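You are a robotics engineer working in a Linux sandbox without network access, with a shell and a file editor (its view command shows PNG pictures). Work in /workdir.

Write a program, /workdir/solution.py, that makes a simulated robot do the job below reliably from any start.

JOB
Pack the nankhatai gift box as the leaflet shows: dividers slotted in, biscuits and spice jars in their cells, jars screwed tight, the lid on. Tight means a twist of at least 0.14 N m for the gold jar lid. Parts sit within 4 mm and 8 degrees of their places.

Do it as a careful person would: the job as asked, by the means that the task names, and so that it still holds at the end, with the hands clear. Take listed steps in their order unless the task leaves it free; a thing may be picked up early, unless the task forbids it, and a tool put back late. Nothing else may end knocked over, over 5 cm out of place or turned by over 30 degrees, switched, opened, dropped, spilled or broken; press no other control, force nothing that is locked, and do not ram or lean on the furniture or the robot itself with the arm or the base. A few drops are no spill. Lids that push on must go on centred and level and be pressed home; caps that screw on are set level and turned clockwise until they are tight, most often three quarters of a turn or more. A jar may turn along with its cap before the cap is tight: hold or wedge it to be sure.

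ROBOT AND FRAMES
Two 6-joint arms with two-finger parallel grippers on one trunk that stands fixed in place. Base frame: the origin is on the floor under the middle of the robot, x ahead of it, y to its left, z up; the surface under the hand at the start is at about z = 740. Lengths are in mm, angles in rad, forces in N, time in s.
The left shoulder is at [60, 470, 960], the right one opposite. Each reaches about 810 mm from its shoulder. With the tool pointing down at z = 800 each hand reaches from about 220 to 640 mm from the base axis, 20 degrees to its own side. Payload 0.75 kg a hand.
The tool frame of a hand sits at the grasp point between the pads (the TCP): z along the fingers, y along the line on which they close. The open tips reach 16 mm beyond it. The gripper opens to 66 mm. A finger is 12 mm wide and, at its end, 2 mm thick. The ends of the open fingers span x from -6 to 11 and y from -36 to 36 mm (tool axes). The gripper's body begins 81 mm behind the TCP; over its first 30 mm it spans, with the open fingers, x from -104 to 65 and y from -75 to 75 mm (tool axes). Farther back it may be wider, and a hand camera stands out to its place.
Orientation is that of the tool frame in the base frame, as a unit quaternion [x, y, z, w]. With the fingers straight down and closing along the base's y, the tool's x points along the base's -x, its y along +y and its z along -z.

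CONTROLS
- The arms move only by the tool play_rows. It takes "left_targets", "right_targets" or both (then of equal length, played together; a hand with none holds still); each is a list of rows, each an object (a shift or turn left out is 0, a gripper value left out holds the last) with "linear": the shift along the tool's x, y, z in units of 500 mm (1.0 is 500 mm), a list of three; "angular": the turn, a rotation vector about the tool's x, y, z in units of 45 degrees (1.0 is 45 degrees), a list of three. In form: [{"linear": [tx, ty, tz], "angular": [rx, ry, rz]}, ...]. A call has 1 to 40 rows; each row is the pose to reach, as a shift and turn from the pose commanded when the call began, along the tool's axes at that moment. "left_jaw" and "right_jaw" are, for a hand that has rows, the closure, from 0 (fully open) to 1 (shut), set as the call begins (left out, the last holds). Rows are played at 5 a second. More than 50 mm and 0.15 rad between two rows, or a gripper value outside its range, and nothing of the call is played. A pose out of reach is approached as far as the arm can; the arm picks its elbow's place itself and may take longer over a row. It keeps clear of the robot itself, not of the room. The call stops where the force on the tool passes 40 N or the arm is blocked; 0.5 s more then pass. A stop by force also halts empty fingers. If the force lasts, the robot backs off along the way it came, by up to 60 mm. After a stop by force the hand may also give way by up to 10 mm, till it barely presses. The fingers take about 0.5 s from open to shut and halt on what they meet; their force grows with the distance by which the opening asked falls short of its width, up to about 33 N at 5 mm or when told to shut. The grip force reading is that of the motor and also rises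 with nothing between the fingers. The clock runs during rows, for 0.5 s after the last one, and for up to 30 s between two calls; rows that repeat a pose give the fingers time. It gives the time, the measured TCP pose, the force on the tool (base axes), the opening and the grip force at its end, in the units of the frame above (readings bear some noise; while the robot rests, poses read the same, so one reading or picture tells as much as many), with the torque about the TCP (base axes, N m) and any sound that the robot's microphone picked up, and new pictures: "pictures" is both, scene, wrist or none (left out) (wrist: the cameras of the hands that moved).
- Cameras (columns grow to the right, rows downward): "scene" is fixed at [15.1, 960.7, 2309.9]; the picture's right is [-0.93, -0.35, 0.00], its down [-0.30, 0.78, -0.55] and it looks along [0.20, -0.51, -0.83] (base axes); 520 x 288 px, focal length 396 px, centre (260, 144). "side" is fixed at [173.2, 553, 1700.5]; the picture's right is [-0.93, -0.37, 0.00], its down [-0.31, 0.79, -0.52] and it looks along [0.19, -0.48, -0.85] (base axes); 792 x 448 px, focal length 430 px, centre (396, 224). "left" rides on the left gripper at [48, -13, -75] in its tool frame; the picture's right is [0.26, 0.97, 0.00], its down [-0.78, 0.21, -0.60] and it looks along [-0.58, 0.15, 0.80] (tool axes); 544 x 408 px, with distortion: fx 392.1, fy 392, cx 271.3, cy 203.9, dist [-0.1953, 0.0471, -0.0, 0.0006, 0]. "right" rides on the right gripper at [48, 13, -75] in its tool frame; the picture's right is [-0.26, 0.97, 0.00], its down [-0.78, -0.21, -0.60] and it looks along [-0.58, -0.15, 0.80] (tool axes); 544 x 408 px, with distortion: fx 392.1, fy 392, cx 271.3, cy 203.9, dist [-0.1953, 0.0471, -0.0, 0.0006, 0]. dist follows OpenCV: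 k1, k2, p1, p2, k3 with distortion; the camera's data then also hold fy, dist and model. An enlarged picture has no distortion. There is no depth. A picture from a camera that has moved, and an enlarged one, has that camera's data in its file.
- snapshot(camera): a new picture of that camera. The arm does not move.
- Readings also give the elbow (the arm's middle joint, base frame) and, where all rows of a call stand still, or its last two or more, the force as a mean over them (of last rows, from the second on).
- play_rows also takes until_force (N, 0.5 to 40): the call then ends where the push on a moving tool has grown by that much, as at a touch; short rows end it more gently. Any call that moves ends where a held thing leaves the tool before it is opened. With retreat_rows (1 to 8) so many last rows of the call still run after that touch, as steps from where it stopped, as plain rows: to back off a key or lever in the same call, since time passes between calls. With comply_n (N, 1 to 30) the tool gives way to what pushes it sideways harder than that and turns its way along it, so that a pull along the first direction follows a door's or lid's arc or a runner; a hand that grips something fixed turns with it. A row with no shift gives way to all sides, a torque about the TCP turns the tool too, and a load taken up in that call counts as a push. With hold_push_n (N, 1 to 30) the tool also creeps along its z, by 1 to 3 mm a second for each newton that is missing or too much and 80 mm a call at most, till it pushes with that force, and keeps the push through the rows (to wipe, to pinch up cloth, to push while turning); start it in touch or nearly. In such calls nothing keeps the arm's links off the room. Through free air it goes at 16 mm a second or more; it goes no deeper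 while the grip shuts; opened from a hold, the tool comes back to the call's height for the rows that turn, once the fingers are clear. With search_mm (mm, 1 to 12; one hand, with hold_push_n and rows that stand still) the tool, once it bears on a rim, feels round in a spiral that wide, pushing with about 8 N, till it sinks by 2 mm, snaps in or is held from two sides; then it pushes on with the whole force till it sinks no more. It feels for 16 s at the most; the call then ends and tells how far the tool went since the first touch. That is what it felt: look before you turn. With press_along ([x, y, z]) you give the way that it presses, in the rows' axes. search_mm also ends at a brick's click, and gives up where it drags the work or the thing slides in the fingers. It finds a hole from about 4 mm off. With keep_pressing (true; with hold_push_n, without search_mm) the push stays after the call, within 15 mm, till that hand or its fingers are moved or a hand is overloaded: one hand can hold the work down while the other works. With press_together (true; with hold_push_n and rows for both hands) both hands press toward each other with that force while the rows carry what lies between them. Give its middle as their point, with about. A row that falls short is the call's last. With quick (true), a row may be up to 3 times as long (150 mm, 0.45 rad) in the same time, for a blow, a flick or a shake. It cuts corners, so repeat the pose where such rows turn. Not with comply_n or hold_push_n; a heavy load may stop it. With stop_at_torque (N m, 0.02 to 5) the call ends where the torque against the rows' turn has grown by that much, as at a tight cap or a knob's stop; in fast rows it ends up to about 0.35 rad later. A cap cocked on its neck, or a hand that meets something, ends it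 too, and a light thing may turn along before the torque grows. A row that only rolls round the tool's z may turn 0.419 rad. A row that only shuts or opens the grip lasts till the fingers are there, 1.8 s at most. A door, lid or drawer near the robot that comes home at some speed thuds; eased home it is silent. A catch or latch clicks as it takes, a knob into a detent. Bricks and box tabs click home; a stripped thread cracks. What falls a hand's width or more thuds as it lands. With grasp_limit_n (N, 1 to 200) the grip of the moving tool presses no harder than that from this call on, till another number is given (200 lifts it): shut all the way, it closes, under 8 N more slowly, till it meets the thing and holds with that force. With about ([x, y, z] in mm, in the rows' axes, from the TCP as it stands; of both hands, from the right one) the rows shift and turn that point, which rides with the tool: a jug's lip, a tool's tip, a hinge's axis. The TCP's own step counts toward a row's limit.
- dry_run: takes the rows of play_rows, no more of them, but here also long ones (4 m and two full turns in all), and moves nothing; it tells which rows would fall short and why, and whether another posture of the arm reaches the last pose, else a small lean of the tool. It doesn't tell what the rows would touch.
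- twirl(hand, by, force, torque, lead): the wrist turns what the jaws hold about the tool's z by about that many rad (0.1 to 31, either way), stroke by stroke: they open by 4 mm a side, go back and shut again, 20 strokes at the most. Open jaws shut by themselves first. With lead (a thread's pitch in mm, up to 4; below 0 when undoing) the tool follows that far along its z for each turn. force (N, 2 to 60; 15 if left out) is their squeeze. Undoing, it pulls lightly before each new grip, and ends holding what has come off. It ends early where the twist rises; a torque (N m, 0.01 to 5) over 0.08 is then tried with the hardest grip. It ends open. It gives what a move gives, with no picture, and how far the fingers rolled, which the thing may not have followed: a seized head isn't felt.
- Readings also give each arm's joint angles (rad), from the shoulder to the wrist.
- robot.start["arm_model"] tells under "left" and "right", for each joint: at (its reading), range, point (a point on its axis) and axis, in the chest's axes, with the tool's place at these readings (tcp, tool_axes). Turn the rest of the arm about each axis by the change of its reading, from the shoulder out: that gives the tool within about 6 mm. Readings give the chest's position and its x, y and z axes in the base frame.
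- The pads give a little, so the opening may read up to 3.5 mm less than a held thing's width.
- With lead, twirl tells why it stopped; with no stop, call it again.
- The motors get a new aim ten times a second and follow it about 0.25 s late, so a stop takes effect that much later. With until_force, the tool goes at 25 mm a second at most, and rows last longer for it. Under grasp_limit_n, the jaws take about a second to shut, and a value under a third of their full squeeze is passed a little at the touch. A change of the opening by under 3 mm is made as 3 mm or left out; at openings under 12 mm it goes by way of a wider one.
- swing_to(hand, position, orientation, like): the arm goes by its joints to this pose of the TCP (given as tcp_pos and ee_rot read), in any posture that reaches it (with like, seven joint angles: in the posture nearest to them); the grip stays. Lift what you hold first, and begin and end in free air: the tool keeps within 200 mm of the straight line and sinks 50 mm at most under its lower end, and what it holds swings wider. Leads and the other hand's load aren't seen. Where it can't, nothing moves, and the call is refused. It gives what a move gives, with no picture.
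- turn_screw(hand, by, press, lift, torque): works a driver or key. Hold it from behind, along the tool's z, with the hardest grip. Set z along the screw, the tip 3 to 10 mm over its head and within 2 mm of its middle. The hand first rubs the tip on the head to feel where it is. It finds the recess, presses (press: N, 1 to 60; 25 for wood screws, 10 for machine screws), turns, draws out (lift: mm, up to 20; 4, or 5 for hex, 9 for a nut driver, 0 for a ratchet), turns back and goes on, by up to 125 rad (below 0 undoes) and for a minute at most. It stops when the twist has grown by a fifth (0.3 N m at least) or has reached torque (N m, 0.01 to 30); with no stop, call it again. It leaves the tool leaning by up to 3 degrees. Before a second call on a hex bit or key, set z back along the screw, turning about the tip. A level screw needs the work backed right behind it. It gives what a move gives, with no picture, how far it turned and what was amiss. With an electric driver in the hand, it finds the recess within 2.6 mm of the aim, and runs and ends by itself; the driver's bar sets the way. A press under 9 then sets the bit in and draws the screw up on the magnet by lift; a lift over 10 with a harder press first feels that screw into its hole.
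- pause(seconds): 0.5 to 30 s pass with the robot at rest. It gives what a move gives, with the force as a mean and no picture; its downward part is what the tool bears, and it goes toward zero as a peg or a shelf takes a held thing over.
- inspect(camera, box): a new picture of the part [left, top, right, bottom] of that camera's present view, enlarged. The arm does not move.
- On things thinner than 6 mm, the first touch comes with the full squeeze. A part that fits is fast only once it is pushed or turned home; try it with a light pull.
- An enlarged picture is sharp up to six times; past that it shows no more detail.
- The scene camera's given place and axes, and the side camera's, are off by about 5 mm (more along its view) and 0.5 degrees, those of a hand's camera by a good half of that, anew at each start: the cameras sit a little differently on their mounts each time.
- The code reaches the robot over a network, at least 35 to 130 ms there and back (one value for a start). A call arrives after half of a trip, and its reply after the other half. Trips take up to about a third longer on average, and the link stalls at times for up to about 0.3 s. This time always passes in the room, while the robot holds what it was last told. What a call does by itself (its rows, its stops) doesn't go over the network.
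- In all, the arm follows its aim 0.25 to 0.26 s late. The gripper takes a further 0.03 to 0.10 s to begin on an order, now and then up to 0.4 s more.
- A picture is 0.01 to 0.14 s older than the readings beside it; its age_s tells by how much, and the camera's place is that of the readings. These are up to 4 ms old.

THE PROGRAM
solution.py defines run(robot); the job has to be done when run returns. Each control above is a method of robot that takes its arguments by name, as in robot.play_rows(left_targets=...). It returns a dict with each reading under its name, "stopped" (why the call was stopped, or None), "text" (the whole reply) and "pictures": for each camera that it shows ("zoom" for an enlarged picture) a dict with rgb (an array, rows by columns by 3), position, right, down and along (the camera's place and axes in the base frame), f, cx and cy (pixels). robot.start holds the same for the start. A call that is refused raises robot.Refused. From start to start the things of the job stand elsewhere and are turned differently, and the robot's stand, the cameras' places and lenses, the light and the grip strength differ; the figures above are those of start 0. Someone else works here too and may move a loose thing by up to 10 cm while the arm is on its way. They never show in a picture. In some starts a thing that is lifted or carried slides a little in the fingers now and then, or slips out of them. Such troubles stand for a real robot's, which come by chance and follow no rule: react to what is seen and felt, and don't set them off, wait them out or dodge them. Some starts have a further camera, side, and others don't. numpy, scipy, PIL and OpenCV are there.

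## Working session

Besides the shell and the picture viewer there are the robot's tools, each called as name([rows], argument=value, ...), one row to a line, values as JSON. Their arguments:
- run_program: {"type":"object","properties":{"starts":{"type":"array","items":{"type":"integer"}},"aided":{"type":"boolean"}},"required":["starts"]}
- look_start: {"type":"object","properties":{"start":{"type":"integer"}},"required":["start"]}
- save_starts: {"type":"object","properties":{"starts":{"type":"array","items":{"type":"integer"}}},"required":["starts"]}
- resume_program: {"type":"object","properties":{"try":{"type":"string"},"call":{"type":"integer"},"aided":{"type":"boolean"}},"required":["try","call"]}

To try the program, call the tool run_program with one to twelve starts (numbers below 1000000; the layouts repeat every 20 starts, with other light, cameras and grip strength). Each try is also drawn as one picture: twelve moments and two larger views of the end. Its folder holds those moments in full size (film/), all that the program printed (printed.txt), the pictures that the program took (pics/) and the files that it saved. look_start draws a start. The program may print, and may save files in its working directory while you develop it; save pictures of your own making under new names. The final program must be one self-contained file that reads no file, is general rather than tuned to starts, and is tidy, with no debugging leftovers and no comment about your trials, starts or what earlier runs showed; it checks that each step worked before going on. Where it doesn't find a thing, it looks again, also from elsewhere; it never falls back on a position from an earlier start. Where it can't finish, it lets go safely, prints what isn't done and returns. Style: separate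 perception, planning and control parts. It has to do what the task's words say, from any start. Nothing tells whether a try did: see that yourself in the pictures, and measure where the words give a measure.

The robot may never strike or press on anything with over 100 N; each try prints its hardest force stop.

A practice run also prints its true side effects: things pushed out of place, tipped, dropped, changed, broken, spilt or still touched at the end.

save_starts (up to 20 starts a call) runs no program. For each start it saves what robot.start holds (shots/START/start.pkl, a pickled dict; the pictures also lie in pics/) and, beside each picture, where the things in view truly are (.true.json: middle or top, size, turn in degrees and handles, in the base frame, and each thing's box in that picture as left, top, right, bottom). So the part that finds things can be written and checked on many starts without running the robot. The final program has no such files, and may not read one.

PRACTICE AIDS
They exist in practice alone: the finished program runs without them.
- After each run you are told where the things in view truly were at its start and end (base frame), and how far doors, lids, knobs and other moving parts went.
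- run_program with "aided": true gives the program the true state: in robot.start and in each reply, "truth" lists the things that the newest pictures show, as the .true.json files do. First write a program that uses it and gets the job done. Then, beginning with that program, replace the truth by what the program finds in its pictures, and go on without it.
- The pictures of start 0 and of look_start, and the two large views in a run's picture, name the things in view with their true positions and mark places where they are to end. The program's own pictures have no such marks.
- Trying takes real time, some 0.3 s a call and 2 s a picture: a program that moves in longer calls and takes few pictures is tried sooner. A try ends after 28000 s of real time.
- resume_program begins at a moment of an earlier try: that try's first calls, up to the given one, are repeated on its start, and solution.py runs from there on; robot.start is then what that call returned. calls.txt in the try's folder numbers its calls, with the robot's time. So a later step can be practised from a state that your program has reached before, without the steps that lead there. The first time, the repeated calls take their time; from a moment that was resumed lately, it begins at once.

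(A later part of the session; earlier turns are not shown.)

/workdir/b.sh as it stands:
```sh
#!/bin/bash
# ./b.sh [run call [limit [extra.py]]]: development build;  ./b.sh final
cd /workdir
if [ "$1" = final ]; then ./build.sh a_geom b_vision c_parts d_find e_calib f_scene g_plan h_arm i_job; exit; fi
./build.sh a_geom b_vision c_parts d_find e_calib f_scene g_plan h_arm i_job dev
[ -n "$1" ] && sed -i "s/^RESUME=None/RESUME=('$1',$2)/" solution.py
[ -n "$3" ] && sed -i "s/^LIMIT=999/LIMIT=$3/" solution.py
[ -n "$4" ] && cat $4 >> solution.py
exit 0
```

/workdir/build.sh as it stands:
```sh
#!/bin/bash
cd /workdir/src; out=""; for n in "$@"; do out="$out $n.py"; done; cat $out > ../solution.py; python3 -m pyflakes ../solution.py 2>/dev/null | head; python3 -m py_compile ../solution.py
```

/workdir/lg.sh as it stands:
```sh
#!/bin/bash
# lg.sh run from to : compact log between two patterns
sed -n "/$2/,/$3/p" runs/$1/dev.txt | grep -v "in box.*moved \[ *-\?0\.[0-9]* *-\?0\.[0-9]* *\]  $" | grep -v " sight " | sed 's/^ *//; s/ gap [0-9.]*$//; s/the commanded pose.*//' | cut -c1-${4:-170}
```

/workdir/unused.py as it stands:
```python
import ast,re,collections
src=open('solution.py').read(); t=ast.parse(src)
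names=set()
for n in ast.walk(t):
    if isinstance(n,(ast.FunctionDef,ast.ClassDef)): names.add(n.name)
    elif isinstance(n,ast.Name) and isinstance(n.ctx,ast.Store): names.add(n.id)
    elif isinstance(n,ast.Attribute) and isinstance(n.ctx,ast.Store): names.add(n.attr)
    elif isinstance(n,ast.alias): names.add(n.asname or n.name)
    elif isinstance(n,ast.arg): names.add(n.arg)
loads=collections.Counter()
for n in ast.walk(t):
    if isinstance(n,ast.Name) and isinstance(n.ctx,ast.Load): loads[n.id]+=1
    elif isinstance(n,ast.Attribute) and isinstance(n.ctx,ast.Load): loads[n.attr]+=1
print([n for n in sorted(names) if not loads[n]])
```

run_program(starts=[407,406,421,422,425,427,428,430,432,433,434,439], aided=true)

```text
start 407: the program ran to its end; ended at 1552 s after 856 calls; force stops 0; side effects: none; picture: runs/061_start407/film.png
truly, at the start (base frame, mm): gift box middle [467.0, 108.0, 753.0], turned -97.0 degrees; long divider middle [480.0, 400.0, 758.0], turned -90.0 degrees; long divider middle [520.0, 400.0, 758.0], turned -90.0 degrees; short divider middle [560.0, 400.0, 758.0], turned -90.0 degrees; short divider middle [600.0, 400.0, 758.0], turned -90.0 degrees; square saffron jar middle [332.0, 574.0, 762.0], turned -2.0 degrees; square pistachio jar middle [401.0, 265.0, 767.0], turned 2.0 degrees; square clove jar middle [436.0, 541.0, 766.0], turned 172.0 degrees; cardamom biscuit case middle [315.0, -157.0, 764.0], turned 178.0 degrees; rose biscuit case middle [306.0, -71.0, 764.0], turned -55.0 degrees; cocoa biscuit case middle [322.0, -247.0, 764.0], turned -87.0 degrees; cocoa biscuit case middle [385.0, -80.0, 764.0], turned -87.0 degrees; rose biscuit case middle [392.0, -244.0, 764.0], turned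 -87.0 degrees; cardamom biscuit case middle [488.0, -340.0, 756.0], turned -173.0 degrees; gift box lid middle [533.0, -155.0, 786.0], turned -87.0 degrees; gold jar lid middle [513.0, 551.0, 746.0], turned 103.0 degrees
truly, at the end (base frame, mm): gift box middle [330.0, 86.0, 753.0], turned 109.0 degrees; long divider middle [357.0, 95.0, 756.0], turned 109.0 degrees; long divider middle [302.0, 76.0, 756.0], turned 109.0 degrees; short divider middle [339.0, 56.0, 756.0], turned -161.0 degrees; short divider middle [320.0, 115.0, 756.0], turned -161.0 degrees; square saffron jar middle [348.0, 27.0, 768.0], turned 109.0 degrees; square pistachio jar middle [330.0, 87.0, 768.0], turned 109.0 degrees; square clove jar middle [311.0, 144.0, 768.0], turned -71.0 degrees; cardamom biscuit case middle [255.0, 127.0, 762.0], turned -163.0 degrees; rose biscuit case middle [274.0, 66.0, 762.0], turned -50.0 degrees; cocoa biscuit case middle [364.0, 163.0, 762.0], turned -171.0 degrees; cocoa biscuit case middle [297.0, 7.0, 762.0], turned -51.0 degrees; rose biscuit case middle [385.0, 104.0, 762.0], turned 38.0 degrees; cardamom biscuit case middle [405.0, 45.0, 762.0], turned -18.0 degrees; gift box lid middle [329.0, 84.0, 784.0], turned -71.0 degrees; gold jar lid middle [330.0, 87.0, 787.0], turned -160.0 degrees
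Trouble: the saffron jar is no longer where it was.
The clove jar isn't in its place.
The clove jar isn't in its place.
The saffron jar isn't in its place.
The pistachio jar isn't in its place.
The cocoa biscuit isn't in its place.
The cocoa biscuit isn't in its place.
The box is packed and closed.

start 406: the program ran to its end; ended at 1248 s after 722 calls; force stops 0; side effects: none; picture: runs/061_start406/film.png
truly, at the start (base frame, mm): gift box middle [494.0, 45.0, 753.0], turned -94.0 degrees; long divider middle [480.0, 300.0, 758.0], turned -90.0 degrees; long divider middle [520.0, 300.0, 758.0], turned -90.0 degrees; short divider middle [560.0, 300.0, 758.0], turned -90.0 degrees; short divider middle [600.0, 300.0, 758.0], turned -90.0 degrees; square saffron jar middle [324.0, 454.0, 762.0], turned 10.0 degrees; square pistachio jar middle [433.0, 207.0, 770.0], turned 14.0 degrees; square clove jar middle [401.0, 445.0, 766.0], turned -41.0 degrees; cardamom biscuit case middle [296.0, -253.0, 764.0], turned -1.0 degrees; rose biscuit case middle [307.0, -135.0, 764.0], turned 37.0 degrees; cocoa biscuit case middle [303.0, -372.0, 764.0], turned -45.0 degrees; cocoa biscuit case middle [387.0, -173.0, 764.0], turned -90.0 degrees; rose biscuit case middle [387.0, -337.0, 764.0], turned -90.0 degrees; cardamom biscuit case middle [457.0, -415.0, 756.0], turned -94.0 degrees; gift box lid middle [532.0, -255.0, 786.0], turned -90.0 degrees; gold jar lid middle [330.0, 380.0, 754.0], turned 90.0 degrees
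truly, at the end (base frame, mm): gift box middle [342.0, -14.0, 753.0], turned 1.0 degrees; long divider middle [342.0, -43.0, 756.0], turned 1.0 degrees; long divider middle [341.0, 16.0, 756.0], turned 1.0 degrees; short divider middle [310.0, -14.0, 756.0], turned 91.0 degrees; short divider middle [373.0, -13.0, 756.0], turned 91.0 degrees; square saffron jar middle [279.0, -15.0, 768.0], turned 91.0 degrees; square pistachio jar middle [340.0, -14.0, 768.0], turned 180.0 degrees; square clove jar middle [404.0, -12.0, 768.0], turned -90.0 degrees; cardamom biscuit case middle [404.0, 45.0, 762.0], turned 75.0 degrees; rose biscuit case middle [342.0, -70.0, 762.0], turned 114.0 degrees; cocoa biscuit case middle [402.0, -71.0, 762.0], turned 60.0 degrees; cocoa biscuit case middle [278.0, 42.0, 762.0], turned -60.0 degrees; rose biscuit case middle [341.0, 45.0, 762.0], turned -74.0 degrees; cardamom biscuit case middle [280.0, -72.0, 762.0], turned -94.0 degrees; gift box lid middle [341.0, -14.0, 784.0], turned 0.0 degrees; gold jar lid middle [340.0, -14.0, 787.0], turned -104.0 degrees
The saffron jar isn't in its place.
The pistachio jar isn't in its place.
The clove jar isn't in its place.
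The box is packed and closed.

start 421: the program ran to its end; ended at 1361 s after 811 calls; force stops 0; side effects: none; picture: runs/061_start421/film.png
truly, at the start (base frame, mm): gift box middle [498.0, -83.0, 753.0], turned -93.0 degrees; long divider middle [490.0, 185.0, 758.0], turned -94.0 degrees; long divider middle [530.0, 182.0, 758.0], turned -94.0 degrees; short divider middle [570.0, 180.0, 758.0], turned -94.0 degrees; short divider middle [610.0, 177.0, 758.0], turned -94.0 degrees; square saffron jar middle [443.0, 233.0, 770.0], turned -1.0 degrees; square pistachio jar middle [371.0, 91.0, 770.0], turned 80.0 degrees; square clove jar middle [333.0, 306.0, 770.0], turned -135.0 degrees; cardamom biscuit case middle [335.0, -536.0, 756.0], turned -153.0 degrees; rose biscuit case middle [300.0, -246.0, 764.0], turned -34.0 degrees; cocoa biscuit case middle [317.0, -437.0, 764.0], turned -90.0 degrees; cocoa biscuit case middle [387.0, -273.0, 764.0], turned -90.0 degrees; rose biscuit case middle [494.0, -531.0, 756.0], turned -166.0 degrees; cardamom biscuit case middle [317.0, -355.0, 764.0], turned -90.0 degrees; gift box lid middle [532.0, -355.0, 786.0], turned -90.0 degrees; gold jar lid middle [558.0, 393.0, 746.0], turned -176.0 degrees
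truly, at the end (base frame, mm): gift box middle [331.0, -46.0, 753.0], turned 177.0 degrees; long divider middle [333.0, -17.0, 756.0], turned 177.0 degrees; long divider middle [330.0, -75.0, 756.0], turned 177.0 degrees; short divider middle [362.0, -48.0, 757.0], turned -93.0 degrees; short divider middle [300.0, -45.0, 756.0], turned -92.0 degrees; square saffron jar middle [393.0, -46.0, 768.0], turned -93.0 degrees; square pistachio jar middle [332.0, -48.0, 768.0], turned 179.0 degrees; square clove jar middle [270.0, -44.0, 768.0], turned 178.0 degrees; cardamom biscuit case middle [397.0, 9.0, 762.0], turned -82.0 degrees; rose biscuit case middle [335.0, 11.0, 762.0], turned 39.0 degrees; cocoa biscuit case middle [390.0, -108.0, 762.0], turned -138.0 degrees; cocoa biscuit case middle [270.0, 15.0, 762.0], turned -2.0 degrees; rose biscuit case middle [329.0, -103.0, 762.0], turned 161.0 degrees; cardamom biscuit case middle [265.0, -101.0, 762.0], turned -17.0 degrees; gift box lid middle [330.0, -47.0, 784.0], turned -3.0 degrees; gold jar lid middle [393.0, -46.0, 787.0], turned -12.0 degrees
The long divider has caught on something.
The long divider has caught on something.
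The long divider has caught on something.
The pistachio jar isn't in its place.
The box is packed and closed.

start 422: the program ran to its end; ended at 1223 s after 717 calls; force stops 0; side effects: none; picture: runs/061_start422/film.png
truly, at the start (base frame, mm): gift box middle [524.0, 40.0, 753.0], turned 177.0 degrees; long divider middle [480.0, 300.0, 758.0], turned -90.0 degrees; long divider middle [520.0, 300.0, 758.0], turned -90.0 degrees; short divider middle [560.0, 300.0, 758.0], turned -90.0 degrees; short divider middle [600.0, 300.0, 758.0], turned -90.0 degrees; square saffron jar middle [310.0, 452.0, 762.0], turned -90.0 degrees; square pistachio jar middle [433.0, 212.0, 770.0], turned 151.0 degrees; square clove jar middle [413.0, 289.0, 770.0], turned 18.0 degrees; cardamom biscuit case middle [388.0, -284.0, 764.0], turned 73.0 degrees; rose biscuit case middle [277.0, -144.0, 762.0], turned 40.0 degrees; cocoa biscuit case middle [342.0, -363.0, 764.0], turned 77.0 degrees; cocoa biscuit case middle [387.0, -173.0, 764.0], turned -90.0 degrees; rose biscuit case middle [445.0, -425.0, 756.0], turned 7.0 degrees; cardamom biscuit case middle [295.0, -272.0, 764.0], turned -123.0 degrees; gift box lid middle [532.0, -255.0, 786.0], turned -90.0 degrees; gold jar lid middle [485.0, 453.0, 746.0], turned -129.0 degrees
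truly, at the end (base frame, mm): gift box middle [351.0, -3.0, 753.0], turned -2.0 degrees; long divider middle [349.0, -32.0, 756.0], turned 178.0 degrees; long divider middle [352.0, 26.0, 756.0], turned 178.0 degrees; short divider middle [382.0, -4.0, 756.0], turned 88.0 degrees; short divider middle [319.0, -2.0, 756.0], turned 88.0 degrees; square saffron jar middle [413.0, -6.0, 768.0], turned -2.0 degrees; square pistachio jar middle [352.0, -1.0, 768.0], turned -93.0 degrees; square clove jar middle [289.0, -1.0, 768.0], turned 88.0 degrees; cardamom biscuit case middle [287.0, -57.0, 762.0], turned 101.0 degrees; rose biscuit case middle [350.0, -60.0, 762.0], turned 125.0 degrees; cocoa biscuit case middle [291.0, 57.0, 762.0], turned 104.0 degrees; cocoa biscuit case middle [412.0, -62.0, 762.0], turned -2.0 degrees; rose biscuit case middle [352.0, 54.0, 762.0], turned -145.0 degrees; cardamom biscuit case middle [416.0, 52.0, 762.0], turned 54.0 degrees; gift box lid middle [352.0, -1.0, 784.0], turned -2.0 degrees; gold jar lid middle [289.0, -1.0, 787.0], turned -43.0 degrees
The long divider has caught on something.
Trouble: stopped in row 4 (right hand): the held thing left the tool; the commanded pose is now the measured one.
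The box is packed and closed.

start 425: the program ran to its end; ended at 1217 s after 694 calls; force stops 0; side effects: none; picture: runs/061_start425/film.png
truly, at the start (base frame, mm): gift box middle [494.0, 73.0, 753.0], turned -164.0 degrees; long divider middle [490.0, 344.0, 758.0], turned -91.0 degrees; long divider middle [529.0, 343.0, 758.0], turned -91.0 degrees; short divider middle [569.0, 342.0, 758.0], turned -91.0 degrees; short divider middle [609.0, 341.0, 758.0], turned -91.0 degrees; square saffron jar middle [420.0, 346.0, 770.0], turned -91.0 degrees; square pistachio jar middle [445.0, 268.0, 770.0], turned -99.0 degrees; square clove jar middle [331.0, 353.0, 770.0], turned 99.0 degrees; cardamom biscuit case middle [387.0, -205.0, 764.0], turned -90.0 degrees; rose biscuit case middle [317.0, -123.0, 764.0], turned -90.0 degrees; cocoa biscuit case middle [348.0, -299.0, 764.0], turned -177.0 degrees; cocoa biscuit case middle [387.0, -123.0, 764.0], turned -90.0 degrees; rose biscuit case middle [295.0, -374.0, 756.0], turned -165.0 degrees; cardamom biscuit case middle [317.0, -205.0, 764.0], turned -90.0 degrees; gift box lid middle [532.0, -205.0, 786.0], turned -90.0 degrees; gold jar lid middle [299.0, 504.0, 746.0], turned -98.0 degrees
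truly, at the end (base frame, mm): gift box middle [323.0, 53.0, 753.0], turned -3.0 degrees; long divider middle [321.0, 24.0, 756.0], turned 177.0 degrees; long divider middle [325.0, 82.0, 756.0], turned 177.0 degrees; short divider middle [354.0, 51.0, 756.0], turned 87.0 degrees; short divider middle [292.0, 55.0, 756.0], turned 87.0 degrees; square saffron jar middle [259.0, 56.0, 768.0], turned -3.0 degrees; square pistachio jar middle [323.0, 51.0, 768.0], turned -2.0 degrees; square clove jar middle [386.0, 50.0, 768.0], turned 177.0 degrees; cardamom biscuit case middle [257.0, -1.0, 762.0], turned 118.0 degrees; rose biscuit case middle [326.0, 109.0, 762.0], turned 72.0 degrees; cocoa biscuit case middle [263.0, 114.0, 762.0], turned 107.0 degrees; cocoa biscuit case middle [383.0, -6.0, 762.0], turned -77.0 degrees; rose biscuit case middle [318.0, -5.0, 762.0], turned -49.0 degrees; cardamom biscuit case middle [388.0, 107.0, 762.0], turned 86.0 degrees; gift box lid middle [324.0, 54.0, 784.0], turned -3.0 degrees; gold jar lid middle [259.0, 56.0, 787.0], turned -100.0 degrees
The saffron jar isn't in its place.
The box is packed and closed.

start 427: the program ran to its end; ended at 1445 s after 776 calls; force stops 0; side effects: none; picture: runs/061_start427/film.png
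truly, at the start (base frame, mm): gift box middle [467.0, 108.0, 753.0], turned -97.0 degrees; long divider middle [480.0, 400.0, 758.0], turned -90.0 degrees; long divider middle [520.0, 400.0, 758.0], turned -90.0 degrees; short divider middle [560.0, 400.0, 758.0], turned -90.0 degrees; short divider middle [600.0, 400.0, 758.0], turned -90.0 degrees; square saffron jar middle [332.0, 574.0, 762.0], turned -2.0 degrees; square pistachio jar middle [401.0, 265.0, 767.0], turned 2.0 degrees; square clove jar middle [435.0, 541.0, 766.0], turned 172.0 degrees; cardamom biscuit case middle [315.0, -157.0, 764.0], turned 178.0 degrees; rose biscuit case middle [306.0, -71.0, 764.0], turned -55.0 degrees; cocoa biscuit case middle [322.0, -247.0, 764.0], turned -87.0 degrees; cocoa biscuit case middle [385.0, -80.0, 764.0], turned -87.0 degrees; rose biscuit case middle [392.0, -244.0, 764.0], turned -87.0 degrees; cardamom biscuit case middle [488.0, -340.0, 756.0], turned -173.0 degrees; gift box lid middle [533.0, -155.0, 786.0], turned -87.0 degrees; gold jar lid middle [513.0, 551.0, 746.0], turned 103.0 degrees
truly, at the end (base frame, mm): gift box middle [322.0, 84.0, 753.0], turned -84.0 degrees; long divider middle [293.0, 81.0, 756.0], turned -84.0 degrees; long divider middle [351.0, 87.0, 756.0], turned -84.0 degrees; short divider middle [318.0, 115.0, 756.0], turned 6.0 degrees; short divider middle [325.0, 53.0, 756.0], turned 6.0 degrees; square saffron jar middle [316.0, 146.0, 768.0], turned -83.0 degrees; square pistachio jar middle [323.0, 83.0, 768.0], turned -173.0 degrees; square clove jar middle [329.0, 23.0, 768.0], turned 97.0 degrees; cardamom biscuit case middle [258.0, 140.0, 762.0], turned 5.0 degrees; rose biscuit case middle [264.0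, 78.0, 762.0], turned 72.0 degrees; cocoa biscuit case middle [373.0, 151.0, 762.0], turned 10.0 degrees; cocoa biscuit case middle [271.0, 14.0, 762.0], turned 26.0 degrees; rose biscuit case middle [378.0, 92.0, 762.0], turned -70.0 degrees; cardamom biscuit case middle [385.0, 29.0, 762.0], turned -136.0 degrees; gift box lid middle [323.0, 85.0, 784.0], turned -84.0 degrees; gold jar lid middle [316.0, 146.0, 787.0], turned 177.0 degrees
The jar lid has caught on something.
The jar lid has caught on something.
The saffron jar isn't in its place.
Trouble: stopped in row 5 (right hand): the held thing left the tool; the commanded pose is now the measured one.
The box is packed and closed.

start 428: the program ran to its end; ended at 1299 s after 753 calls; force stops 0; side effects: none; picture: runs/061_start428/film.png
truly, at the start (base frame, mm): gift box middle [433.0, 73.0, 753.0], turned -159.0 degrees; long divider middle [480.0, 350.0, 758.0], turned -90.0 degrees; long divider middle [520.0, 350.0, 758.0], turned -90.0 degrees; short divider middle [560.0, 350.0, 758.0], turned -90.0 degrees; short divider middle [600.0, 350.0, 758.0], turned -90.0 degrees; square saffron jar middle [396.0, 354.0, 770.0], turned 147.0 degrees; square pistachio jar middle [410.0, 270.0, 770.0], turned -90.0 degrees; square clove jar middle [316.0, 346.0, 770.0], turned 108.0 degrees; cardamom biscuit case middle [387.0, -205.0, 764.0], turned -90.0 degrees; rose biscuit case middle [317.0, -123.0, 764.0], turned -90.0 degrees; cocoa biscuit case middle [294.0, -298.0, 764.0], turned -25.0 degrees; cocoa biscuit case middle [387.0, -123.0, 764.0], turned -90.0 degrees; rose biscuit case middle [445.0, -373.0, 756.0], turned 40.0 degrees; cardamom biscuit case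 middle [317.0, -205.0, 764.0], turned -90.0 degrees; gift box lid middle [532.0, -205.0, 786.0], turned -90.0 degrees; gold jar lid middle [385.0, 499.0, 746.0], turned -70.0 degrees
truly, at the end (base frame, mm): gift box middle [341.0, 46.0, 753.0], turned -87.0 degrees; long divider middle [312.0, 44.0, 756.0], turned 93.0 degrees; long divider middle [370.0, 47.0, 756.0], turned 93.0 degrees; short divider middle [343.0, 15.0, 756.0], turned 3.0 degrees; short divider middle [339.0, 77.0, 756.0], turned 4.0 degrees; square saffron jar middle [336.0, 107.0, 768.0], turned 4.0 degrees; square pistachio jar middle [342.0, 47.0, 768.0], turned -86.0 degrees; square clove jar middle [344.0, -19.0, 768.0], turned 92.0 degrees; cardamom biscuit case middle [401.0, -15.0, 762.0], turned -72.0 degrees; rose biscuit case middle [398.0, 49.0, 762.0], turned 79.0 degrees; cocoa biscuit case middle [394.0, 113.0, 762.0], turned 83.0 degrees; cocoa biscuit case middle [287.0, -20.0, 762.0], turned -54.0 degrees; rose biscuit case middle [283.0, 41.0, 762.0], turned 76.0 degrees; cardamom biscuit case middle [281.0, 104.0, 762.0], turned -87.0 degrees; gift box lid middle [341.0, 45.0, 784.0], turned -87.0 degrees; gold jar lid middle [336.0, 107.0, 787.0], turned -109.0 degrees
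The saffron jar isn't in its place.
The rose biscuit isn't in its place.
The cardamom biscuit isn't in its place.
The rose biscuit isn't in its place.
The box is packed and closed.

start 430: the program ran to its end; ended at 1164 s after 662 calls; force stops 0; side effects: none; picture: runs/061_start430/film.png
truly, at the start (base frame, mm): gift box middle [486.0, -90.0, 753.0], turned -81.0 degrees; long divider middle [480.0, 200.0, 758.0], turned -90.0 degrees; long divider middle [520.0, 200.0, 758.0], turned -90.0 degrees; short divider middle [560.0, 200.0, 758.0], turned -90.0 degrees; short divider middle [600.0, 200.0, 758.0], turned -90.0 degrees; square saffron jar middle [431.0, 272.0, 770.0], turned 34.0 degrees; square pistachio jar middle [421.0, 85.0, 770.0], turned -80.0 degrees; square clove jar middle [450.0, 353.0, 762.0], turned -4.0 degrees; cardamom biscuit case middle [334.0, -339.0, 764.0], turned 1.0 degrees; rose biscuit case middle [317.0, -273.0, 764.0], turned -90.0 degrees; cocoa biscuit case middle [485.0, -511.0, 756.0], turned 77.0 degrees; cocoa biscuit case middle [387.0, -273.0, 764.0], turned -90.0 degrees; rose biscuit case middle [387.0, -437.0, 764.0], turned -90.0 degrees; cardamom biscuit case middle [356.0, -523.0, 756.0], turned 87.0 degrees; gift box lid middle [532.0, -355.0, 786.0], turned -90.0 degrees; gold jar lid middle [344.0, 298.0, 754.0], turned -97.0 degrees
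truly, at the end (base frame, mm): gift box middle [312.0, -39.0, 753.0], turned -14.0 degrees; long divider middle [304.0, -67.0, 756.0], turned 166.0 degrees; long divider middle [319.0, -11.0, 756.0], turned -14.0 degrees; short divider middle [281.0, -32.0, 756.0], turned -104.0 degrees; short divider middle [342.0, -46.0, 756.0], turned -104.0 degrees; square saffron jar middle [253.0, -24.0, 768.0], turned -15.0 degrees; square pistachio jar middle [310.0, -39.0, 768.0], turned 76.0 degrees; square clove jar middle [371.0, -53.0, 768.0], turned 76.0 degrees; cardamom biscuit case middle [386.0, 2.0, 762.0], turned 17.0 degrees; rose biscuit case middle [299.0, -95.0, 762.0], turned -104.0 degrees; cocoa biscuit case middle [358.0, -109.0, 762.0], turned -178.0 degrees; cocoa biscuit case middle [264.0, 32.0, 762.0], turned -74.0 degrees; rose biscuit case middle [326.0, 16.0, 762.0], turned -149.0 degrees; cardamom biscuit case middle [237.0, -80.0, 762.0], turned 148.0 degrees; gift box lid middle [313.0, -38.0, 784.0], turned -14.0 degrees; gold jar lid middle [253.0, -24.0, 787.0], turned -127.0 degrees
The box is packed and closed.

start 432: the program ran to its end; ended at 1202 s after 692 calls; force stops 0; side effects: none; picture: runs/061_start432/film.png
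truly, at the start (base frame, mm): gift box middle [466.0, 42.0, 753.0], turned -86.0 degrees; long divider middle [480.0, 300.0, 758.0], turned -90.0 degrees; long divider middle [520.0, 300.0, 758.0], turned -90.0 degrees; short divider middle [560.0, 300.0, 758.0], turned -90.0 degrees; short divider middle [600.0, 300.0, 758.0], turned -90.0 degrees; square saffron jar middle [367.0, 318.0, 770.0], turned -8.0 degrees; square pistachio jar middle [418.0, 238.0, 770.0], turned -96.0 degrees; square clove jar middle [435.0, 398.0, 770.0], turned -96.0 degrees; cardamom biscuit case middle [387.0, -255.0, 764.0], turned -90.0 degrees; rose biscuit case middle [317.0, -173.0, 764.0], turned -90.0 degrees; cocoa biscuit case middle [385.0, -349.0, 764.0], turned -120.0 degrees; cocoa biscuit case middle [431.0, -136.0, 764.0], turned -128.0 degrees; rose biscuit case middle [317.0, -439.0, 756.0], turned -71.0 degrees; cardamom biscuit case middle [317.0, -255.0, 764.0], turned -90.0 degrees; gift box lid middle [554.0, -335.0, 785.0], turned -76.0 degrees; gold jar lid middle [311.0, 450.0, 746.0], turned 91.0 degrees
truly, at the end (base frame, mm): gift box middle [348.0, -18.0, 753.0], turned 0.0 degrees; long divider middle [348.0, -47.0, 756.0], turned 0.0 degrees; long divider middle [349.0, 11.0, 756.0], turned 0.0 degrees; short divider middle [317.0, -18.0, 756.0], turned 90.0 degrees; short divider middle [379.0, -18.0, 757.0], turned -90.0 degrees; square saffron jar middle [286.0, -17.0, 768.0], turned 89.0 degrees; square pistachio jar middle [349.0, -17.0, 768.0], turned 1.0 degrees; square clove jar middle [410.0, -18.0, 768.0], turned -1.0 degrees; cardamom biscuit case middle [285.0, -76.0, 762.0], turned 1.0 degrees; rose biscuit case middle [348.0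, -75.0, 762.0], turned -1.0 degrees; cocoa biscuit case middle [287.0, 40.0, 762.0], turned 165.0 degrees; cocoa biscuit case middle [411.0, -77.0, 762.0], turned -38.0 degrees; rose biscuit case middle [349.0, 39.0, 762.0], turned 32.0 degrees; cardamom biscuit case middle [411.0, 40.0, 762.0], turned 165.0 degrees; gift box lid middle [348.0, -17.0, 784.0], turned -1.0 degrees; gold jar lid middle [410.0, -18.0, 787.0], turned 179.0 degrees
Trouble: the pistachio jar is no longer where it was.
The rose biscuit isn't in its place.
The box is packed and closed.

start 433: the program ran to its end; ended at 1185 s after 715 calls; force stops 0; side effects: none; picture: runs/061_start433/film.png
truly, at the start (base frame, mm): gift box middle [465.0, 86.0, 753.0], turned -90.0 degrees; long divider middle [480.0, 350.0, 758.0], turned -90.0 degrees; long divider middle [520.0, 350.0, 758.0], turned -90.0 degrees; short divider middle [560.0, 350.0, 758.0], turned -90.0 degrees; short divider middle [600.0, 350.0, 758.0], turned -90.0 degrees; square saffron jar middle [428.0, 346.0, 770.0], turned -72.0 degrees; square pistachio jar middle [292.0, 331.0, 770.0], turned 178.0 degrees; square clove jar middle [410.0, 430.0, 770.0], turned -90.0 degrees; cardamom biscuit case middle [385.0, -183.0, 764.0], turned -94.0 degrees; rose biscuit case middle [321.0, -97.0, 764.0], turned -94.0 degrees; cocoa biscuit case middle [301.0, -278.0, 764.0], turned 15.0 degrees; cocoa biscuit case middle [391.0, -101.0, 764.0], turned -94.0 degrees; rose biscuit case middle [382.0, -373.0, 756.0], turned 16.0 degrees; cardamom biscuit case middle [294.0, -181.0, 764.0], turned 1.0 degrees; gift box lid middle [530.0, -193.0, 786.0], turned -94.0 degrees; gold jar lid middle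 [299.0, 407.0, 754.0], turned -78.0 degrees
truly, at the end (base frame, mm): gift box middle [334.0, 66.0, 753.0], turned -88.0 degrees; long divider middle [363.0, 67.0, 756.0], turned -88.0 degrees; long divider middle [305.0, 65.0, 756.0], turned -88.0 degrees; short divider middle [333.0, 97.0, 757.0], turned 2.0 degrees; short divider middle [335.0, 35.0, 757.0], turned 2.0 degrees; square saffron jar middle [333.0, 129.0, 768.0], turned -88.0 degrees; square pistachio jar middle [335.0, 68.0, 768.0], turned -177.0 degrees; square clove jar middle [337.0, 5.0, 768.0], turned -87.0 degrees; cardamom biscuit case middle [275.0, 128.0, 762.0], turned -3.0 degrees; rose biscuit case middle [392.0, 66.0, 762.0], turned -167.0 degrees; cocoa biscuit case middle [279.0, 1.0, 762.0], turned 17.0 degrees; cocoa biscuit case middle [388.0, 130.0, 762.0], turned -62.0 degrees; rose biscuit case middle [277.0, 63.0, 762.0], turned 48.0 degrees; cardamom biscuit case middle [394.0, 5.0, 762.0], turned -27.0 degrees; gift box lid middle [336.0, 68.0, 784.0], turned -88.0 degrees; gold jar lid middle [335.0, 68.0, 787.0], turned -103.0 degrees
The cardamom biscuit isn't in its place.
The box is packed and closed.

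start 434: the program ran to its end; ended at 1315 s after 762 calls; force stops 0; side effects: none; picture: runs/061_start434/film.png
truly, at the start (base frame, mm): gift box middle [454.0, -60.0, 753.0], turned -178.0 degrees; long divider middle [476.0, 240.0, 758.0], turned -91.0 degrees; long divider middle [516.0, 239.0, 758.0], turned -91.0 degrees; short divider middle [556.0, 238.0, 758.0], turned -91.0 degrees; short divider middle [596.0, 237.0, 758.0], turned -91.0 degrees; square saffron jar middle [296.0, 401.0, 762.0], turned 34.0 degrees; square pistachio jar middle [421.0, 144.0, 770.0], turned 137.0 degrees; square clove jar middle [457.0, 402.0, 762.0], turned 85.0 degrees; cardamom biscuit case middle [467.0, -456.0, 756.0], turned -6.0 degrees; rose biscuit case middle [306.0, -230.0, 764.0], turned -40.0 degrees; cocoa biscuit case middle [385.0, -419.0, 764.0], turned -100.0 degrees; cocoa biscuit case middle [393.0, -247.0, 764.0], turned -97.0 degrees; rose biscuit case middle [310.0, -482.0, 756.0], turned -149.0 degrees; cardamom biscuit case middle [317.0, -305.0, 764.0], turned -90.0 degrees; gift box lid middle [532.0, -305.0, 786.0], turned -90.0 degrees; gold jar lid middle [382.0, 343.0, 754.0], turned 20.0 degrees
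truly, at the end (base frame, mm): gift box middle [343.0, -64.0, 753.0], turned -180.0 degrees; long divider middle [343.0, -35.0, 756.0], turned 0.0 degrees; long divider middle [344.0, -93.0, 756.0], turned 0.0 degrees; short divider middle [312.0, -65.0, 756.0], turned -89.0 degrees; short divider middle [374.0, -64.0, 756.0], turned -89.0 degrees; square saffron jar middle [280.0, -66.0, 768.0], turned 0.0 degrees; square pistachio jar middle [345.0, -64.0, 768.0], turned 91.0 degrees; square clove jar middle [405.0, -61.0, 768.0], turned -179.0 degrees; rose biscuit case middle [343.0, -122.0, 762.0], turned 36.0 degrees; cocoa biscuit case middle [408.0, -120.0, 762.0], turned -69.0 degrees; cocoa biscuit case middle [280.0, -8.0, 762.0], turned -156.0 degrees; rose biscuit case middle [342.0, -7.0, 762.0], turned -27.0 degrees; cardamom biscuit case middle [281.0, -123.0, 762.0], turned -75.0 degrees; gift box lid middle [343.0, -64.0, 784.0], turned 0.0 degrees; gold jar lid middle [345.0, -64.0, 787.0], turned -38.0 degrees; gold jar lid middle [280.0, -66.0, 787.0], turned -25.0 degrees
Trouble: stopped in row 6 (left hand): the held thing left the tool; the commanded pose is now the measured one.
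Trouble: the clove jar is no longer where it was.
The pistachio jar isn't in its place.
The box is packed and closed.

start 439: the program ran to its end; ended at 1639 s after 919 calls; force stops 0; side effects: none; picture: runs/061_start439/film.png
truly, at the start (base frame, mm): gift box middle [477.0, 35.0, 753.0], turned -94.0 degrees; long divider middle [480.0, 300.0, 758.0], turned -90.0 degrees; long divider middle [520.0, 300.0, 758.0], turned -90.0 degrees; short divider middle [560.0, 300.0, 758.0], turned -90.0 degrees; short divider middle [600.0, 300.0, 758.0], turned -90.0 degrees; square saffron jar middle [403.0, 379.0, 770.0], turned 81.0 degrees; square pistachio jar middle [424.0, 197.0, 770.0], turned 44.0 degrees; square clove jar middle [316.0, 438.0, 766.0], turned 176.0 degrees; cardamom biscuit case middle [386.0, -239.0, 764.0], turned -89.0 degrees; rose biscuit case middle [315.0, -158.0, 764.0], turned -89.0 degrees; cocoa biscuit case middle [441.0, -404.0, 756.0], turned 106.0 degrees; cocoa biscuit case middle [385.0, -157.0, 764.0], turned -89.0 degrees; rose biscuit case middle [347.0, -373.0, 762.0], turned 112.0 degrees; cardamom biscuit case middle [313.0, -260.0, 764.0], turned -59.0 degrees; gift box lid middle [531.0, -236.0, 786.0], turned -89.0 degrees; gold jar lid middle [399.0, 454.0, 746.0], turned -109.0 degrees
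truly, at the end (base frame, mm): gift box middle [331.0, 8.0, 753.0], turned -87.0 degrees; long divider middle [303.0, 7.0, 756.0], turned -87.0 degrees; long divider middle [360.0, 10.0, 756.0], turned -87.0 degrees; short divider middle [330.0, 40.0, 756.0], turned 3.0 degrees; short divider middle [333.0, -23.0, 756.0], turned 3.0 degrees; square saffron jar middle [327.0, 71.0, 768.0], turned 93.0 degrees; square pistachio jar middle [331.0, 10.0, 768.0], turned 93.0 degrees; square clove jar middle [333.0, -53.0, 768.0], turned 93.0 degrees; cardamom biscuit case middle [270.0, 69.0, 762.0], turned -71.0 degrees; rose biscuit case middle [274.0, 5.0, 762.0], turned 93.0 degrees; cocoa biscuit case middle [277.0, -56.0, 762.0], turned -117.0 degrees; cocoa biscuit case middle [386.0, 73.0, 762.0], turned 124.0 degrees; rose biscuit case middle [389.0, 12.0, 762.0], turned -121.0 degrees; cardamom biscuit case middle [390.0, -52.0, 762.0], turned -146.0 degrees; gift box lid middle [331.0, 9.0, 784.0], turned -87.0 degrees; gold jar lid middle [333.0, -53.0, 787.0], turned -75.0 degrees
The short divider has caught on something.
The short divider has caught on something.
The short divider has caught on something.
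The short divider has caught on something.
The short divider has caught on something.
The short divider has caught on something.
Trouble: the short divider won't go in.
The short divider has caught on something.
The short divider has caught on something.
The clove jar isn't in its place.
The clove jar isn't in its place.
The cardamom biscuit isn't in its place.
The cardamom biscuit isn't in its place.
The rose biscuit isn't in its place.
The rose biscuit isn't in its place.
Trouble: the left hand has shut to 47.5 mm instead of 43.5 mm.
The clove jar isn't in its place.
The box is packed and closed.
```

```bash
cd /workdir; python3 ev.py runs/061_*; grep -h "!!" runs/061_*/dev.txt | grep -v "held thing left" | sed 's/^ *!! [0-9]* //; s/[0-9.]\+/N/g' | cut -c1-200 | sort | uniq -c | sort -rn | head -20; grep -c "meet" runs/061_*/dev.txt
```

```text
runs/061_start406 n 16 worst 3.5 cocoa, turn 1 ['cocoa 3.5/+0/+0']
runs/061_start407 n 16 worst 2.3 saffron, turn 0 []
runs/061_start421 n 16 worst 3.3 saffron, turn 2 ['saffron 3.3/+0/+0', 'jar lid 3.3/+0/+0']
runs/061_start422 n 16 worst 2.2 pistachio, turn 1 []
runs/061_start425 n 16 worst 2.1 rose, turn 1 []
runs/061_start427 n 16 worst 2.3 rose, turn 1 []
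runs/061_start428 n 16 worst 2.6 clove, turn 1 []
runs/061_start430 n 16 worst 2.0 pistachio, turn 1 []
runs/061_start432 n 16 worst 1.6 cocoa, turn 1 []
runs/061_start433 n 16 worst 2.8 box lid, turn 1 []
runs/061_start434 n 16 worst 3.0 clove, turn 1 ['clove 3.0/+0/+1', 'cocoa 2.9/+0/+0']
runs/061_start439 n 16 worst 2.0 pistachio, turn 0 []
runs/061_start406/dev.txt:0
runs/061_start407/dev.txt:0
runs/061_start421/dev.txt:0
runs/061_start422/dev.txt:0
runs/061_start425/dev.txt:0
runs/061_start427/dev.txt:0
runs/061_start428/dev.txt:0
runs/061_start430/dev.txt:0
runs/061_start432/dev.txt:0
runs/061_start433/dev.txt:0
runs/061_start434/dev.txt:0
runs/061_start439/dev.txt:0
```

```bash
cd /workdir && ./lg.sh 061_start439 "STEP [23] " "STEP [456] " 150 | head -150
```

```text
STEP 3 short divider in its place call 143 t 300 real 882
locate left short divider [568.6 296.5 747.4]
p53 resting 98/102 [-3.0 0.1 0.8 -0.0 -0.0 0.0] z 748.1
p54 refit short divider 84/99 [0.1 0.0 0.5 -0.1 -0.0 -0.1] 
move c148 [0.6 -0.8 -0.3 -0.1 -0.1 0.1] e1.17 tilt 0
move c149 [1.1 -0.2 0.0 -0.1 -0.1 -0.0] e1.17 tilt 0
shut c150 1.4 [-0.2 0.1 -0.5 0.0 0.2 0.0]
move c151 [-0.8 2.0 -4.6 0.2 0.7 0.1] e1.15 tilt 0
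p55 held 15/19 16/20 16/20 15/20 [-0.0 -0.3 0.0 -0.0 -0.0 -0.1] 
p55 box 145/155 w0.89 [0.5 0.1 -0.6 0.1 0.0 -0.1] 
move c154 [-0.4 -0.1 -0.8 0.3 0.1 0.0] e1.36 tilt 0
move c155 [-0.7 -0.1 -1.4 0.1 0.2 0.0] e1.37 tilt 0
move c156 [-0.3 -1.0 5.8 -0.2 0.1 -0.0] e1.37 tilt 0
press 8 [-0.1 -1.0 5.8 -0.2 0.0 -0.0] [0.9, -2.0, 19.1]
press 8 [-0.0 -1.0 5.8 -0.2 0.0 -0.0] [1.6, -2.0, 19.5]
lower 5.8 [-0.0 -1.1 5.8 -0.2 0.0 -0.0]
p56 box 445/587 w0.60 [-0.2 -0.6 0.1 -0.2 0.1 0.1] 
STEP 2 short divider in its place call 163 t 356 real 1030
locate left short divider [609.6 295.7 746.5]
p57 resting 98/102 [-3.7 1.0 1.6 0.0 0.0 -0.1] z 748.2
p58 refit short divider 87/116 [0.3 -0.0 0.8 0.1 -0.1 0.1] 
move c168 [-2.6 -0.6 -2.1 0.2 0.8 -0.4] e0.99 tilt 6
move c169 [2.3 -0.5 2.2 -0.1 -0.6 0.1] e0.99 tilt 6
shut c170 1.4 [-0.1 -0.1 -0.2 -0.0 0.0 0.1]
move c171 [-1.2 1.7 -4.0 0.2 0.3 0.4] e0.99 tilt 6
p59 held 20/26 20/27 20/27 20/27 [0.0 -0.0 0.0 -0.0 -0.0 -0.0] 
p59 box 229/289 w0.71 [0.2 0.4 0.5 -0.2 0.1 0.0] 
move c174 [-0.2 1.1 -0.4 0.1 0.1 0.2] e1.26 tilt 6
move c175 [0.9 0.3 -0.8 0.1 -0.0 0.2] e1.25 tilt 6
move c176 [1.9 -1.4 4.2 -0.5 -0.4 0.4] e1.26 tilt 6
move c177 [2.6 -2.5 9.6 -0.7 -0.6 0.3] e1.26 tilt 6
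wiggle [2.8 -3.0 6.9 -0.6 -0.5 0.5]
move c179 [3.2 -3.4 9.5 -0.7 -0.6 0.6] e1.25 tilt 6
lower inf [3.5 -3.3 9.9 -0.7 -0.6 0.6]
*** The short divider has caught on something.
p60 held 19/26 21/26 21/26 21/26 [0.0 -0.1 0.0 -0.0 -0.0 -0.1] 
p60 box 233/296 w0.71 [1.4 -1.9 0.2 0.2 -0.0 0.2] 
move c184 [-0.2 1.1 -1.4 0.3 0.2 0.2] e1.24 tilt 6
move c185 [0.3 -0.2 -1.0 -0.1 -0.1 -0.2] e1.24 tilt 6
move c186 [0.4 0.3 1.8 -0.2 -0.2 -0.2] e1.25 tilt 6
move c187 [0.5 -1.4 9.4 -0.3 -0.5 -0.1] e1.25 tilt 6
wiggle [1.0 -2.3 6.9 -0.2 -0.4 -0.1]
move c189 [1.2 -2.6 9.3 -0.5 -0.5 -0.1] e1.24 tilt 6
lower inf [1.4 -2.9 9.6 -0.5 -0.5 -0.1]
*** The short divider has caught on something.
p61 held 20/26 20/26 20/26 20/26 [0.0 0.0 0.0 -0.0 -0.0 0.0] 
p61 box 231/292 w0.69 [0.7 -1.1 0.2 -0.1 0.1 -0.1] 
move c194 [0.7 0.5 -2.1 0.0 -0.1 0.0] e1.23 tilt 6
move c195 [0.0 -0.4 -0.8 -0.1 0.2 0.2] e1.23 tilt 6
move c196 [1.1 -0.7 4.0 -0.4 -0.4 -0.4] e1.24 tilt 6
move c197 [1.6 -2.5 9.5 -0.5 -0.6 -0.3] e1.24 tilt 6
wiggle [1.7 -3.0 6.8 -0.7 -0.5 -0.1]
move c199 [2.0 -3.4 9.7 -0.8 -0.5 -0.1] e1.23 tilt 6
lower inf [2.2 -3.9 10.0 -0.8 -0.5 -0.1]
*** The short divider has caught on something.
p62 held 19/26 19/25 19/25 19/25 [0.0 -0.0 0.0 -0.0 -0.0 -0.0] 
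p62 box 219/284 w0.68 [1.3 -2.1 0.0 -0.0 -0.0 0.4] 
move c204 [0.1 0.8 0.2 0.3 0.0 -0.1] e1.21 tilt 6
move c205 [0.4 -0.5 1.7 0.1 0.1 0.0] e1.21 tilt 6
move c206 [1.6 -3.0 9.5 -0.6 -0.3 0.1] e1.21 tilt 6
wiggle [1.3 -2.9 7.0 -0.6 -0.5 -0.1]
move c208 [1.4 -3.1 9.5 -0.7 -0.5 -0.1] e1.22 tilt 6
lower inf [1.7 -3.5 9.8 -0.7 -0.5 -0.1]
*** The short divider has caught on something.
p63 held 19/26 21/27 21/27 21/27 [0.0 -0.0 0.0 -0.0 -0.0 -0.0] 
p63 box 244/299 w0.74 [1.1 -1.8 0.2 0.1 0.1 0.3] 
move c213 [0.1 1.2 -2.1 0.3 0.0 -0.1] e1.20 tilt 6
move c214 [0.3 1.1 -1.6 0.1 0.1 0.4] e1.20 tilt 6
move c215 [0.2 -1.0 0.9 -0.1 0.2 -0.5] e1.19 tilt 6
move c216 [-0.4 0.4 -0.1 0.3 -0.1 0.4] e1.20 tilt 6
move c217 [0.7 -1.3 9.5 -0.3 -0.3 -0.0] e1.20 tilt 6
wiggle [1.3 -2.7 7.0 -1.0 -0.5 0.0]
move c219 [1.4 -3.0 9.4 -0.8 -0.5 -0.1] e1.20 tilt 6
lower inf [1.6 -3.5 9.8 -0.8 -0.5 -0.1]
*** The short divider has caught on something.
p64 held 20/26 21/27 21/27 21/27 [0.0 0.0 0.0 -0.0 -0.0 -0.0] 
p64 box 238/298 w0.72 [1.0 -1.7 -0.1 -0.1 0.0 0.1] 
move c224 [0.4 -0.5 1.5 -0.2 -0.2 -0.1] e1.18 tilt 6
move c225 [0.9 0.5 -0.8 0.5 0.1 0.1] e1.18 tilt 6
move c226 [1.9 -1.3 9.8 -0.3 -0.3 0.1] e1.18 tilt 6
wiggle [2.0 -1.7 6.7 -0.1 -0.1 0.4]
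move c228 [2.2 -1.9 9.4 -0.4 -0.3 0.4] e1.18 tilt 6
lower inf [2.4 -1.8 9.6 -0.4 -0.3 0.4]
*** The short divider has caught on something.
*** Trouble: the short divider won't go in.
wiggle [1.7 -0.5 2.1 -0.3 -0.2 0.4]
p65 box 440/590 w0.58 [-0.2 0.2 0.7 0.1 0.2 -0.1] 
STEP 2 short divider in its place call 242 t 514 real 1243
locate left short divider [608.4 295.8 751.4]
p66 resting 98/102 [-0.8 -1.0 -3.2 0.0 -0.0 -0.4] z 748.2
p67 refit short divider 97/115 [0.6 -0.0 1.0 0.0 -0.6 0.3] 
move c247 [0.1 -1.3 0.5 -0.1 0.2 -0.2] e0.99 tilt 6
move c248 [0.2 1.3 -0.4 0.2 -0.2 -0.0] e1.00 tilt 6
shut c249 1.4 [-0.4 0.1 -0.4 0.0 0.2 -0.1]
move c250 [-2.9 0.4 -4.2 -0.0 0.7 0.3] e1.00 tilt 6
p68 held 20/25 20/25 18/24 20/25 [-0.0 -0.0 -0.0 -0.0 -0.0 -0.0] 
p68 box 216/272 w0.70 [0.1 -0.3 0.5 -0.0 -0.1 0.0] 
move c253 [0.1 2.0 -1.6 0.2 0.4 0.4] e1.19 tilt 6
move c254 [0.1 -0.5 -0.2 0.1 -0.0 -0.1] e1.18 tilt 6
move c255 [2.1 -2.1 4.4 -0.5 -0.6 -0.1] e1.19 tilt 6
move c256 [2.8 -2.7 9.5 -0.6 -0.6 -0.3] e1.19 tilt 6
wiggle [2.2 -2.7 7.0 -0.8 -0.5 -0.2]
move c258 [2.5 -3.1 9.7 -0.9 -0.6 -0.2] e1.19 tilt 6
lower inf [2.7 -3.6 10.1 -0.9 -0.6 -0.2]
*** The short divider has caught on something.
p69 held 19/25 19/25 19/25 19/25 [0.0 -0.1 0.0 -0.0 -0.0 -0.1] 
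p69 box 218/278 w0.71 [1.1 -2.3 0.2 0.1 -0.0 0.3] 
move c263 [-0.6 -0.0 -1.4 -0.1 -0.0 -0.3] e1.17 tilt 6
move c264 [0.2 -0.3 0.0 0.3 0.1 0.2] e1.16 tilt 6
move c265 [1.9 -3.0 9.4 -0.5 -0.4 0.1] e1.16 tilt 6
wiggle [1.8 -3.7 7.0 -0.5 -0.3 0.1]
move c267 [2.0 -3.7 9.5 -0.5 -0.4 0.1] e1.16 tilt 6
lower inf [2.2 -3.9 9.8 -0.5 -0.4 0.1]
*** The short divider has caught on something.
p70 held 19/25 19/25 19/25 17/23 [0.0 0.0 0.0 -0.0 -0.0 -0.0] 
p70 box 222/285 w0.69 [1.6 -3.5 0.2 0.1 -0.0 0.7] BAD
p71 box 410/573 w0.61 [1.9 -4.1 0.3 0.1 0.2 0.7] 
p72 held 18/25 19/25 19/25 19/25 [-0.0 0.0 -0.0 -0.0 0.0 0.0] 
p72 box 202/263 w0.69 [-0.4 0.4 0.1 0.0 0.0 -0.0] 
move c278 [0.8 0.4 -0.8 0.1 0.1 0.2] e1.13 tilt 6
move c279 [-0.6 -0.4 0.6 -0.1 -0.0 -0.2] e1.14 tilt 6
move c280 [-0.2 -0.8 3.3 -0.3 -0.2 0.1] e1.14 tilt 6
press 8 [-0.0 -0.3 1.2 -0.0 -0.2 0.4] [-0.9, 0.0, 13.7]
press 8 [-0.0 -0.3 1.2 -0.0 -0.2 0.4] [0.0, -0.9, 16.5]
lower 1.3 [0.1 0.0 1.3 -0.0 -0.2 0.4]
p73 box 477/694 w0.58 [-0.1 0.1 0.3 0.1 0.3 -0.0] 
STEP 5 pistachio jar in its place call 287 t 613 real 1384
```

```bash
cd /workdir && rm -rf src_061 && cp -r src src_061 && ./b.sh final && cp solution.py final_061.py && python3 unused.py && awk 'length>120' solution.py | wc -l && diff final_057.py solution.py
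```

```text
['_', '__init__', '__post_init__', 'run']
0
600a601
> WINDOW_HAZE = 2.0   # by how much the window weakens the contrasts of what lies under it
626a628,638
> def lid_frame(at):
>     """The blocks of the lid that can't be seen through."""
>     blocks = LID.blocks(at)[1:]
>     for axis, normal, along in walls():
>         for width, height in ((LID_WALL, LID_TOP), ((LID_HALF - LID_WINDOW)[axis], 2)):
>             middle = normal * (LID_HALF[axis] - width / 2) + (LID_TOP - height / 2) * EZ
>             half = abs(normal) * width / 2 + along * LID_HALF[1 - axis] + height / 2 * EZ
>             blocks.append(Block(at @ pose(middle), half))
>     return blocks
> 
> 
685,686c697,700
<         """What of it may hide an edge from a camera; a divider is too thin and the lid has a window."""
<         return [] if self.turns == 2 else self.blocks(at)
---
>         """What of it may hide an edge from a camera; a divider is too thin."""
>         if self is LID:
>             return lid_frame(at)
>         return [] if self in DIVIDERS else self.blocks(at)
1171a1186
>         self.failed_holds = []      # the tool's poses on the box where it didn't get hold of the wall
1436a1452,1456
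> ROBOT_CORNER = np.array([188.0, 845.0])     # x and z; the arms won't take a hand behind and below it
> HAND_CORNERS = np.vstack([block.faces(np.inf) for block in HAND_BLOCKS[:3]]
>                          + [finger_points(54, sign, (16, -10, -30, -50)) for sign in (-1, 1)])
> 
> 
1450a1471,1476
> def intrusion(kinematics, joints):
>     """How deep the hand gets into the room that the robot keeps free round its own body."""
>     points = apply_each(kinematics.forward(joints), HAND_CORNERS)[..., ::2]
>     return np.maximum((ROBOT_CORNER - points).min(-1).max(-1), 0)
> 
> 
1452,1453c1478,1479
<     """A hand does fine work best with its elbow well bent; out of reach costs infinity."""
<     q = model.joints(tools)
---
>     """A hand works best with its elbow well bent and away from the robot's body; out of reach costs infinity."""
>     q, is_near = model.joints(tools), tools[..., 0, 3] < ROBOT_CORNER[0] + 150
1455c1481,1482
<     cost = (np.maximum(1.0 - q[..., 2], 0) / 0.27) ** 2 + 0.02 * q[..., 5] ** 2
---
>     cost = np.array((np.maximum(1.0 - q[..., 2], 0) / 0.27) ** 2 + 0.02 * q[..., 5] ** 2)
>     cost[is_near] += (intrusion(model.kinematics, q[is_near]) / 2) ** 2
1776a1804,1805
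>     for failed in scene.failed_holds[-4:]:
>         holds = holds[norm((holds - failed)[:, :2, 3]) > 40]
2191,2192c2220,2225
<         arm.move(scene.box @ slide.hold)
<         arm.shut(WALL_GRIP)
---
>         try:
>             arm.move(scene.box @ slide.hold)
>             arm.shut(WALL_GRIP)
>         except Trouble:
>             scene.failed_holds.append(slide.hold)
>             raise
2313c2346,2347
<         grip, trust = load.grip, {}
---
>         grip, is_lid = load.grip, load.thing.shape is LID
>         trust = {"weakest": 0.48} if is_lid else {}
2323a2358,2359
>             if is_lid:
>                 picture.tones *= WINDOW_HAZE
```

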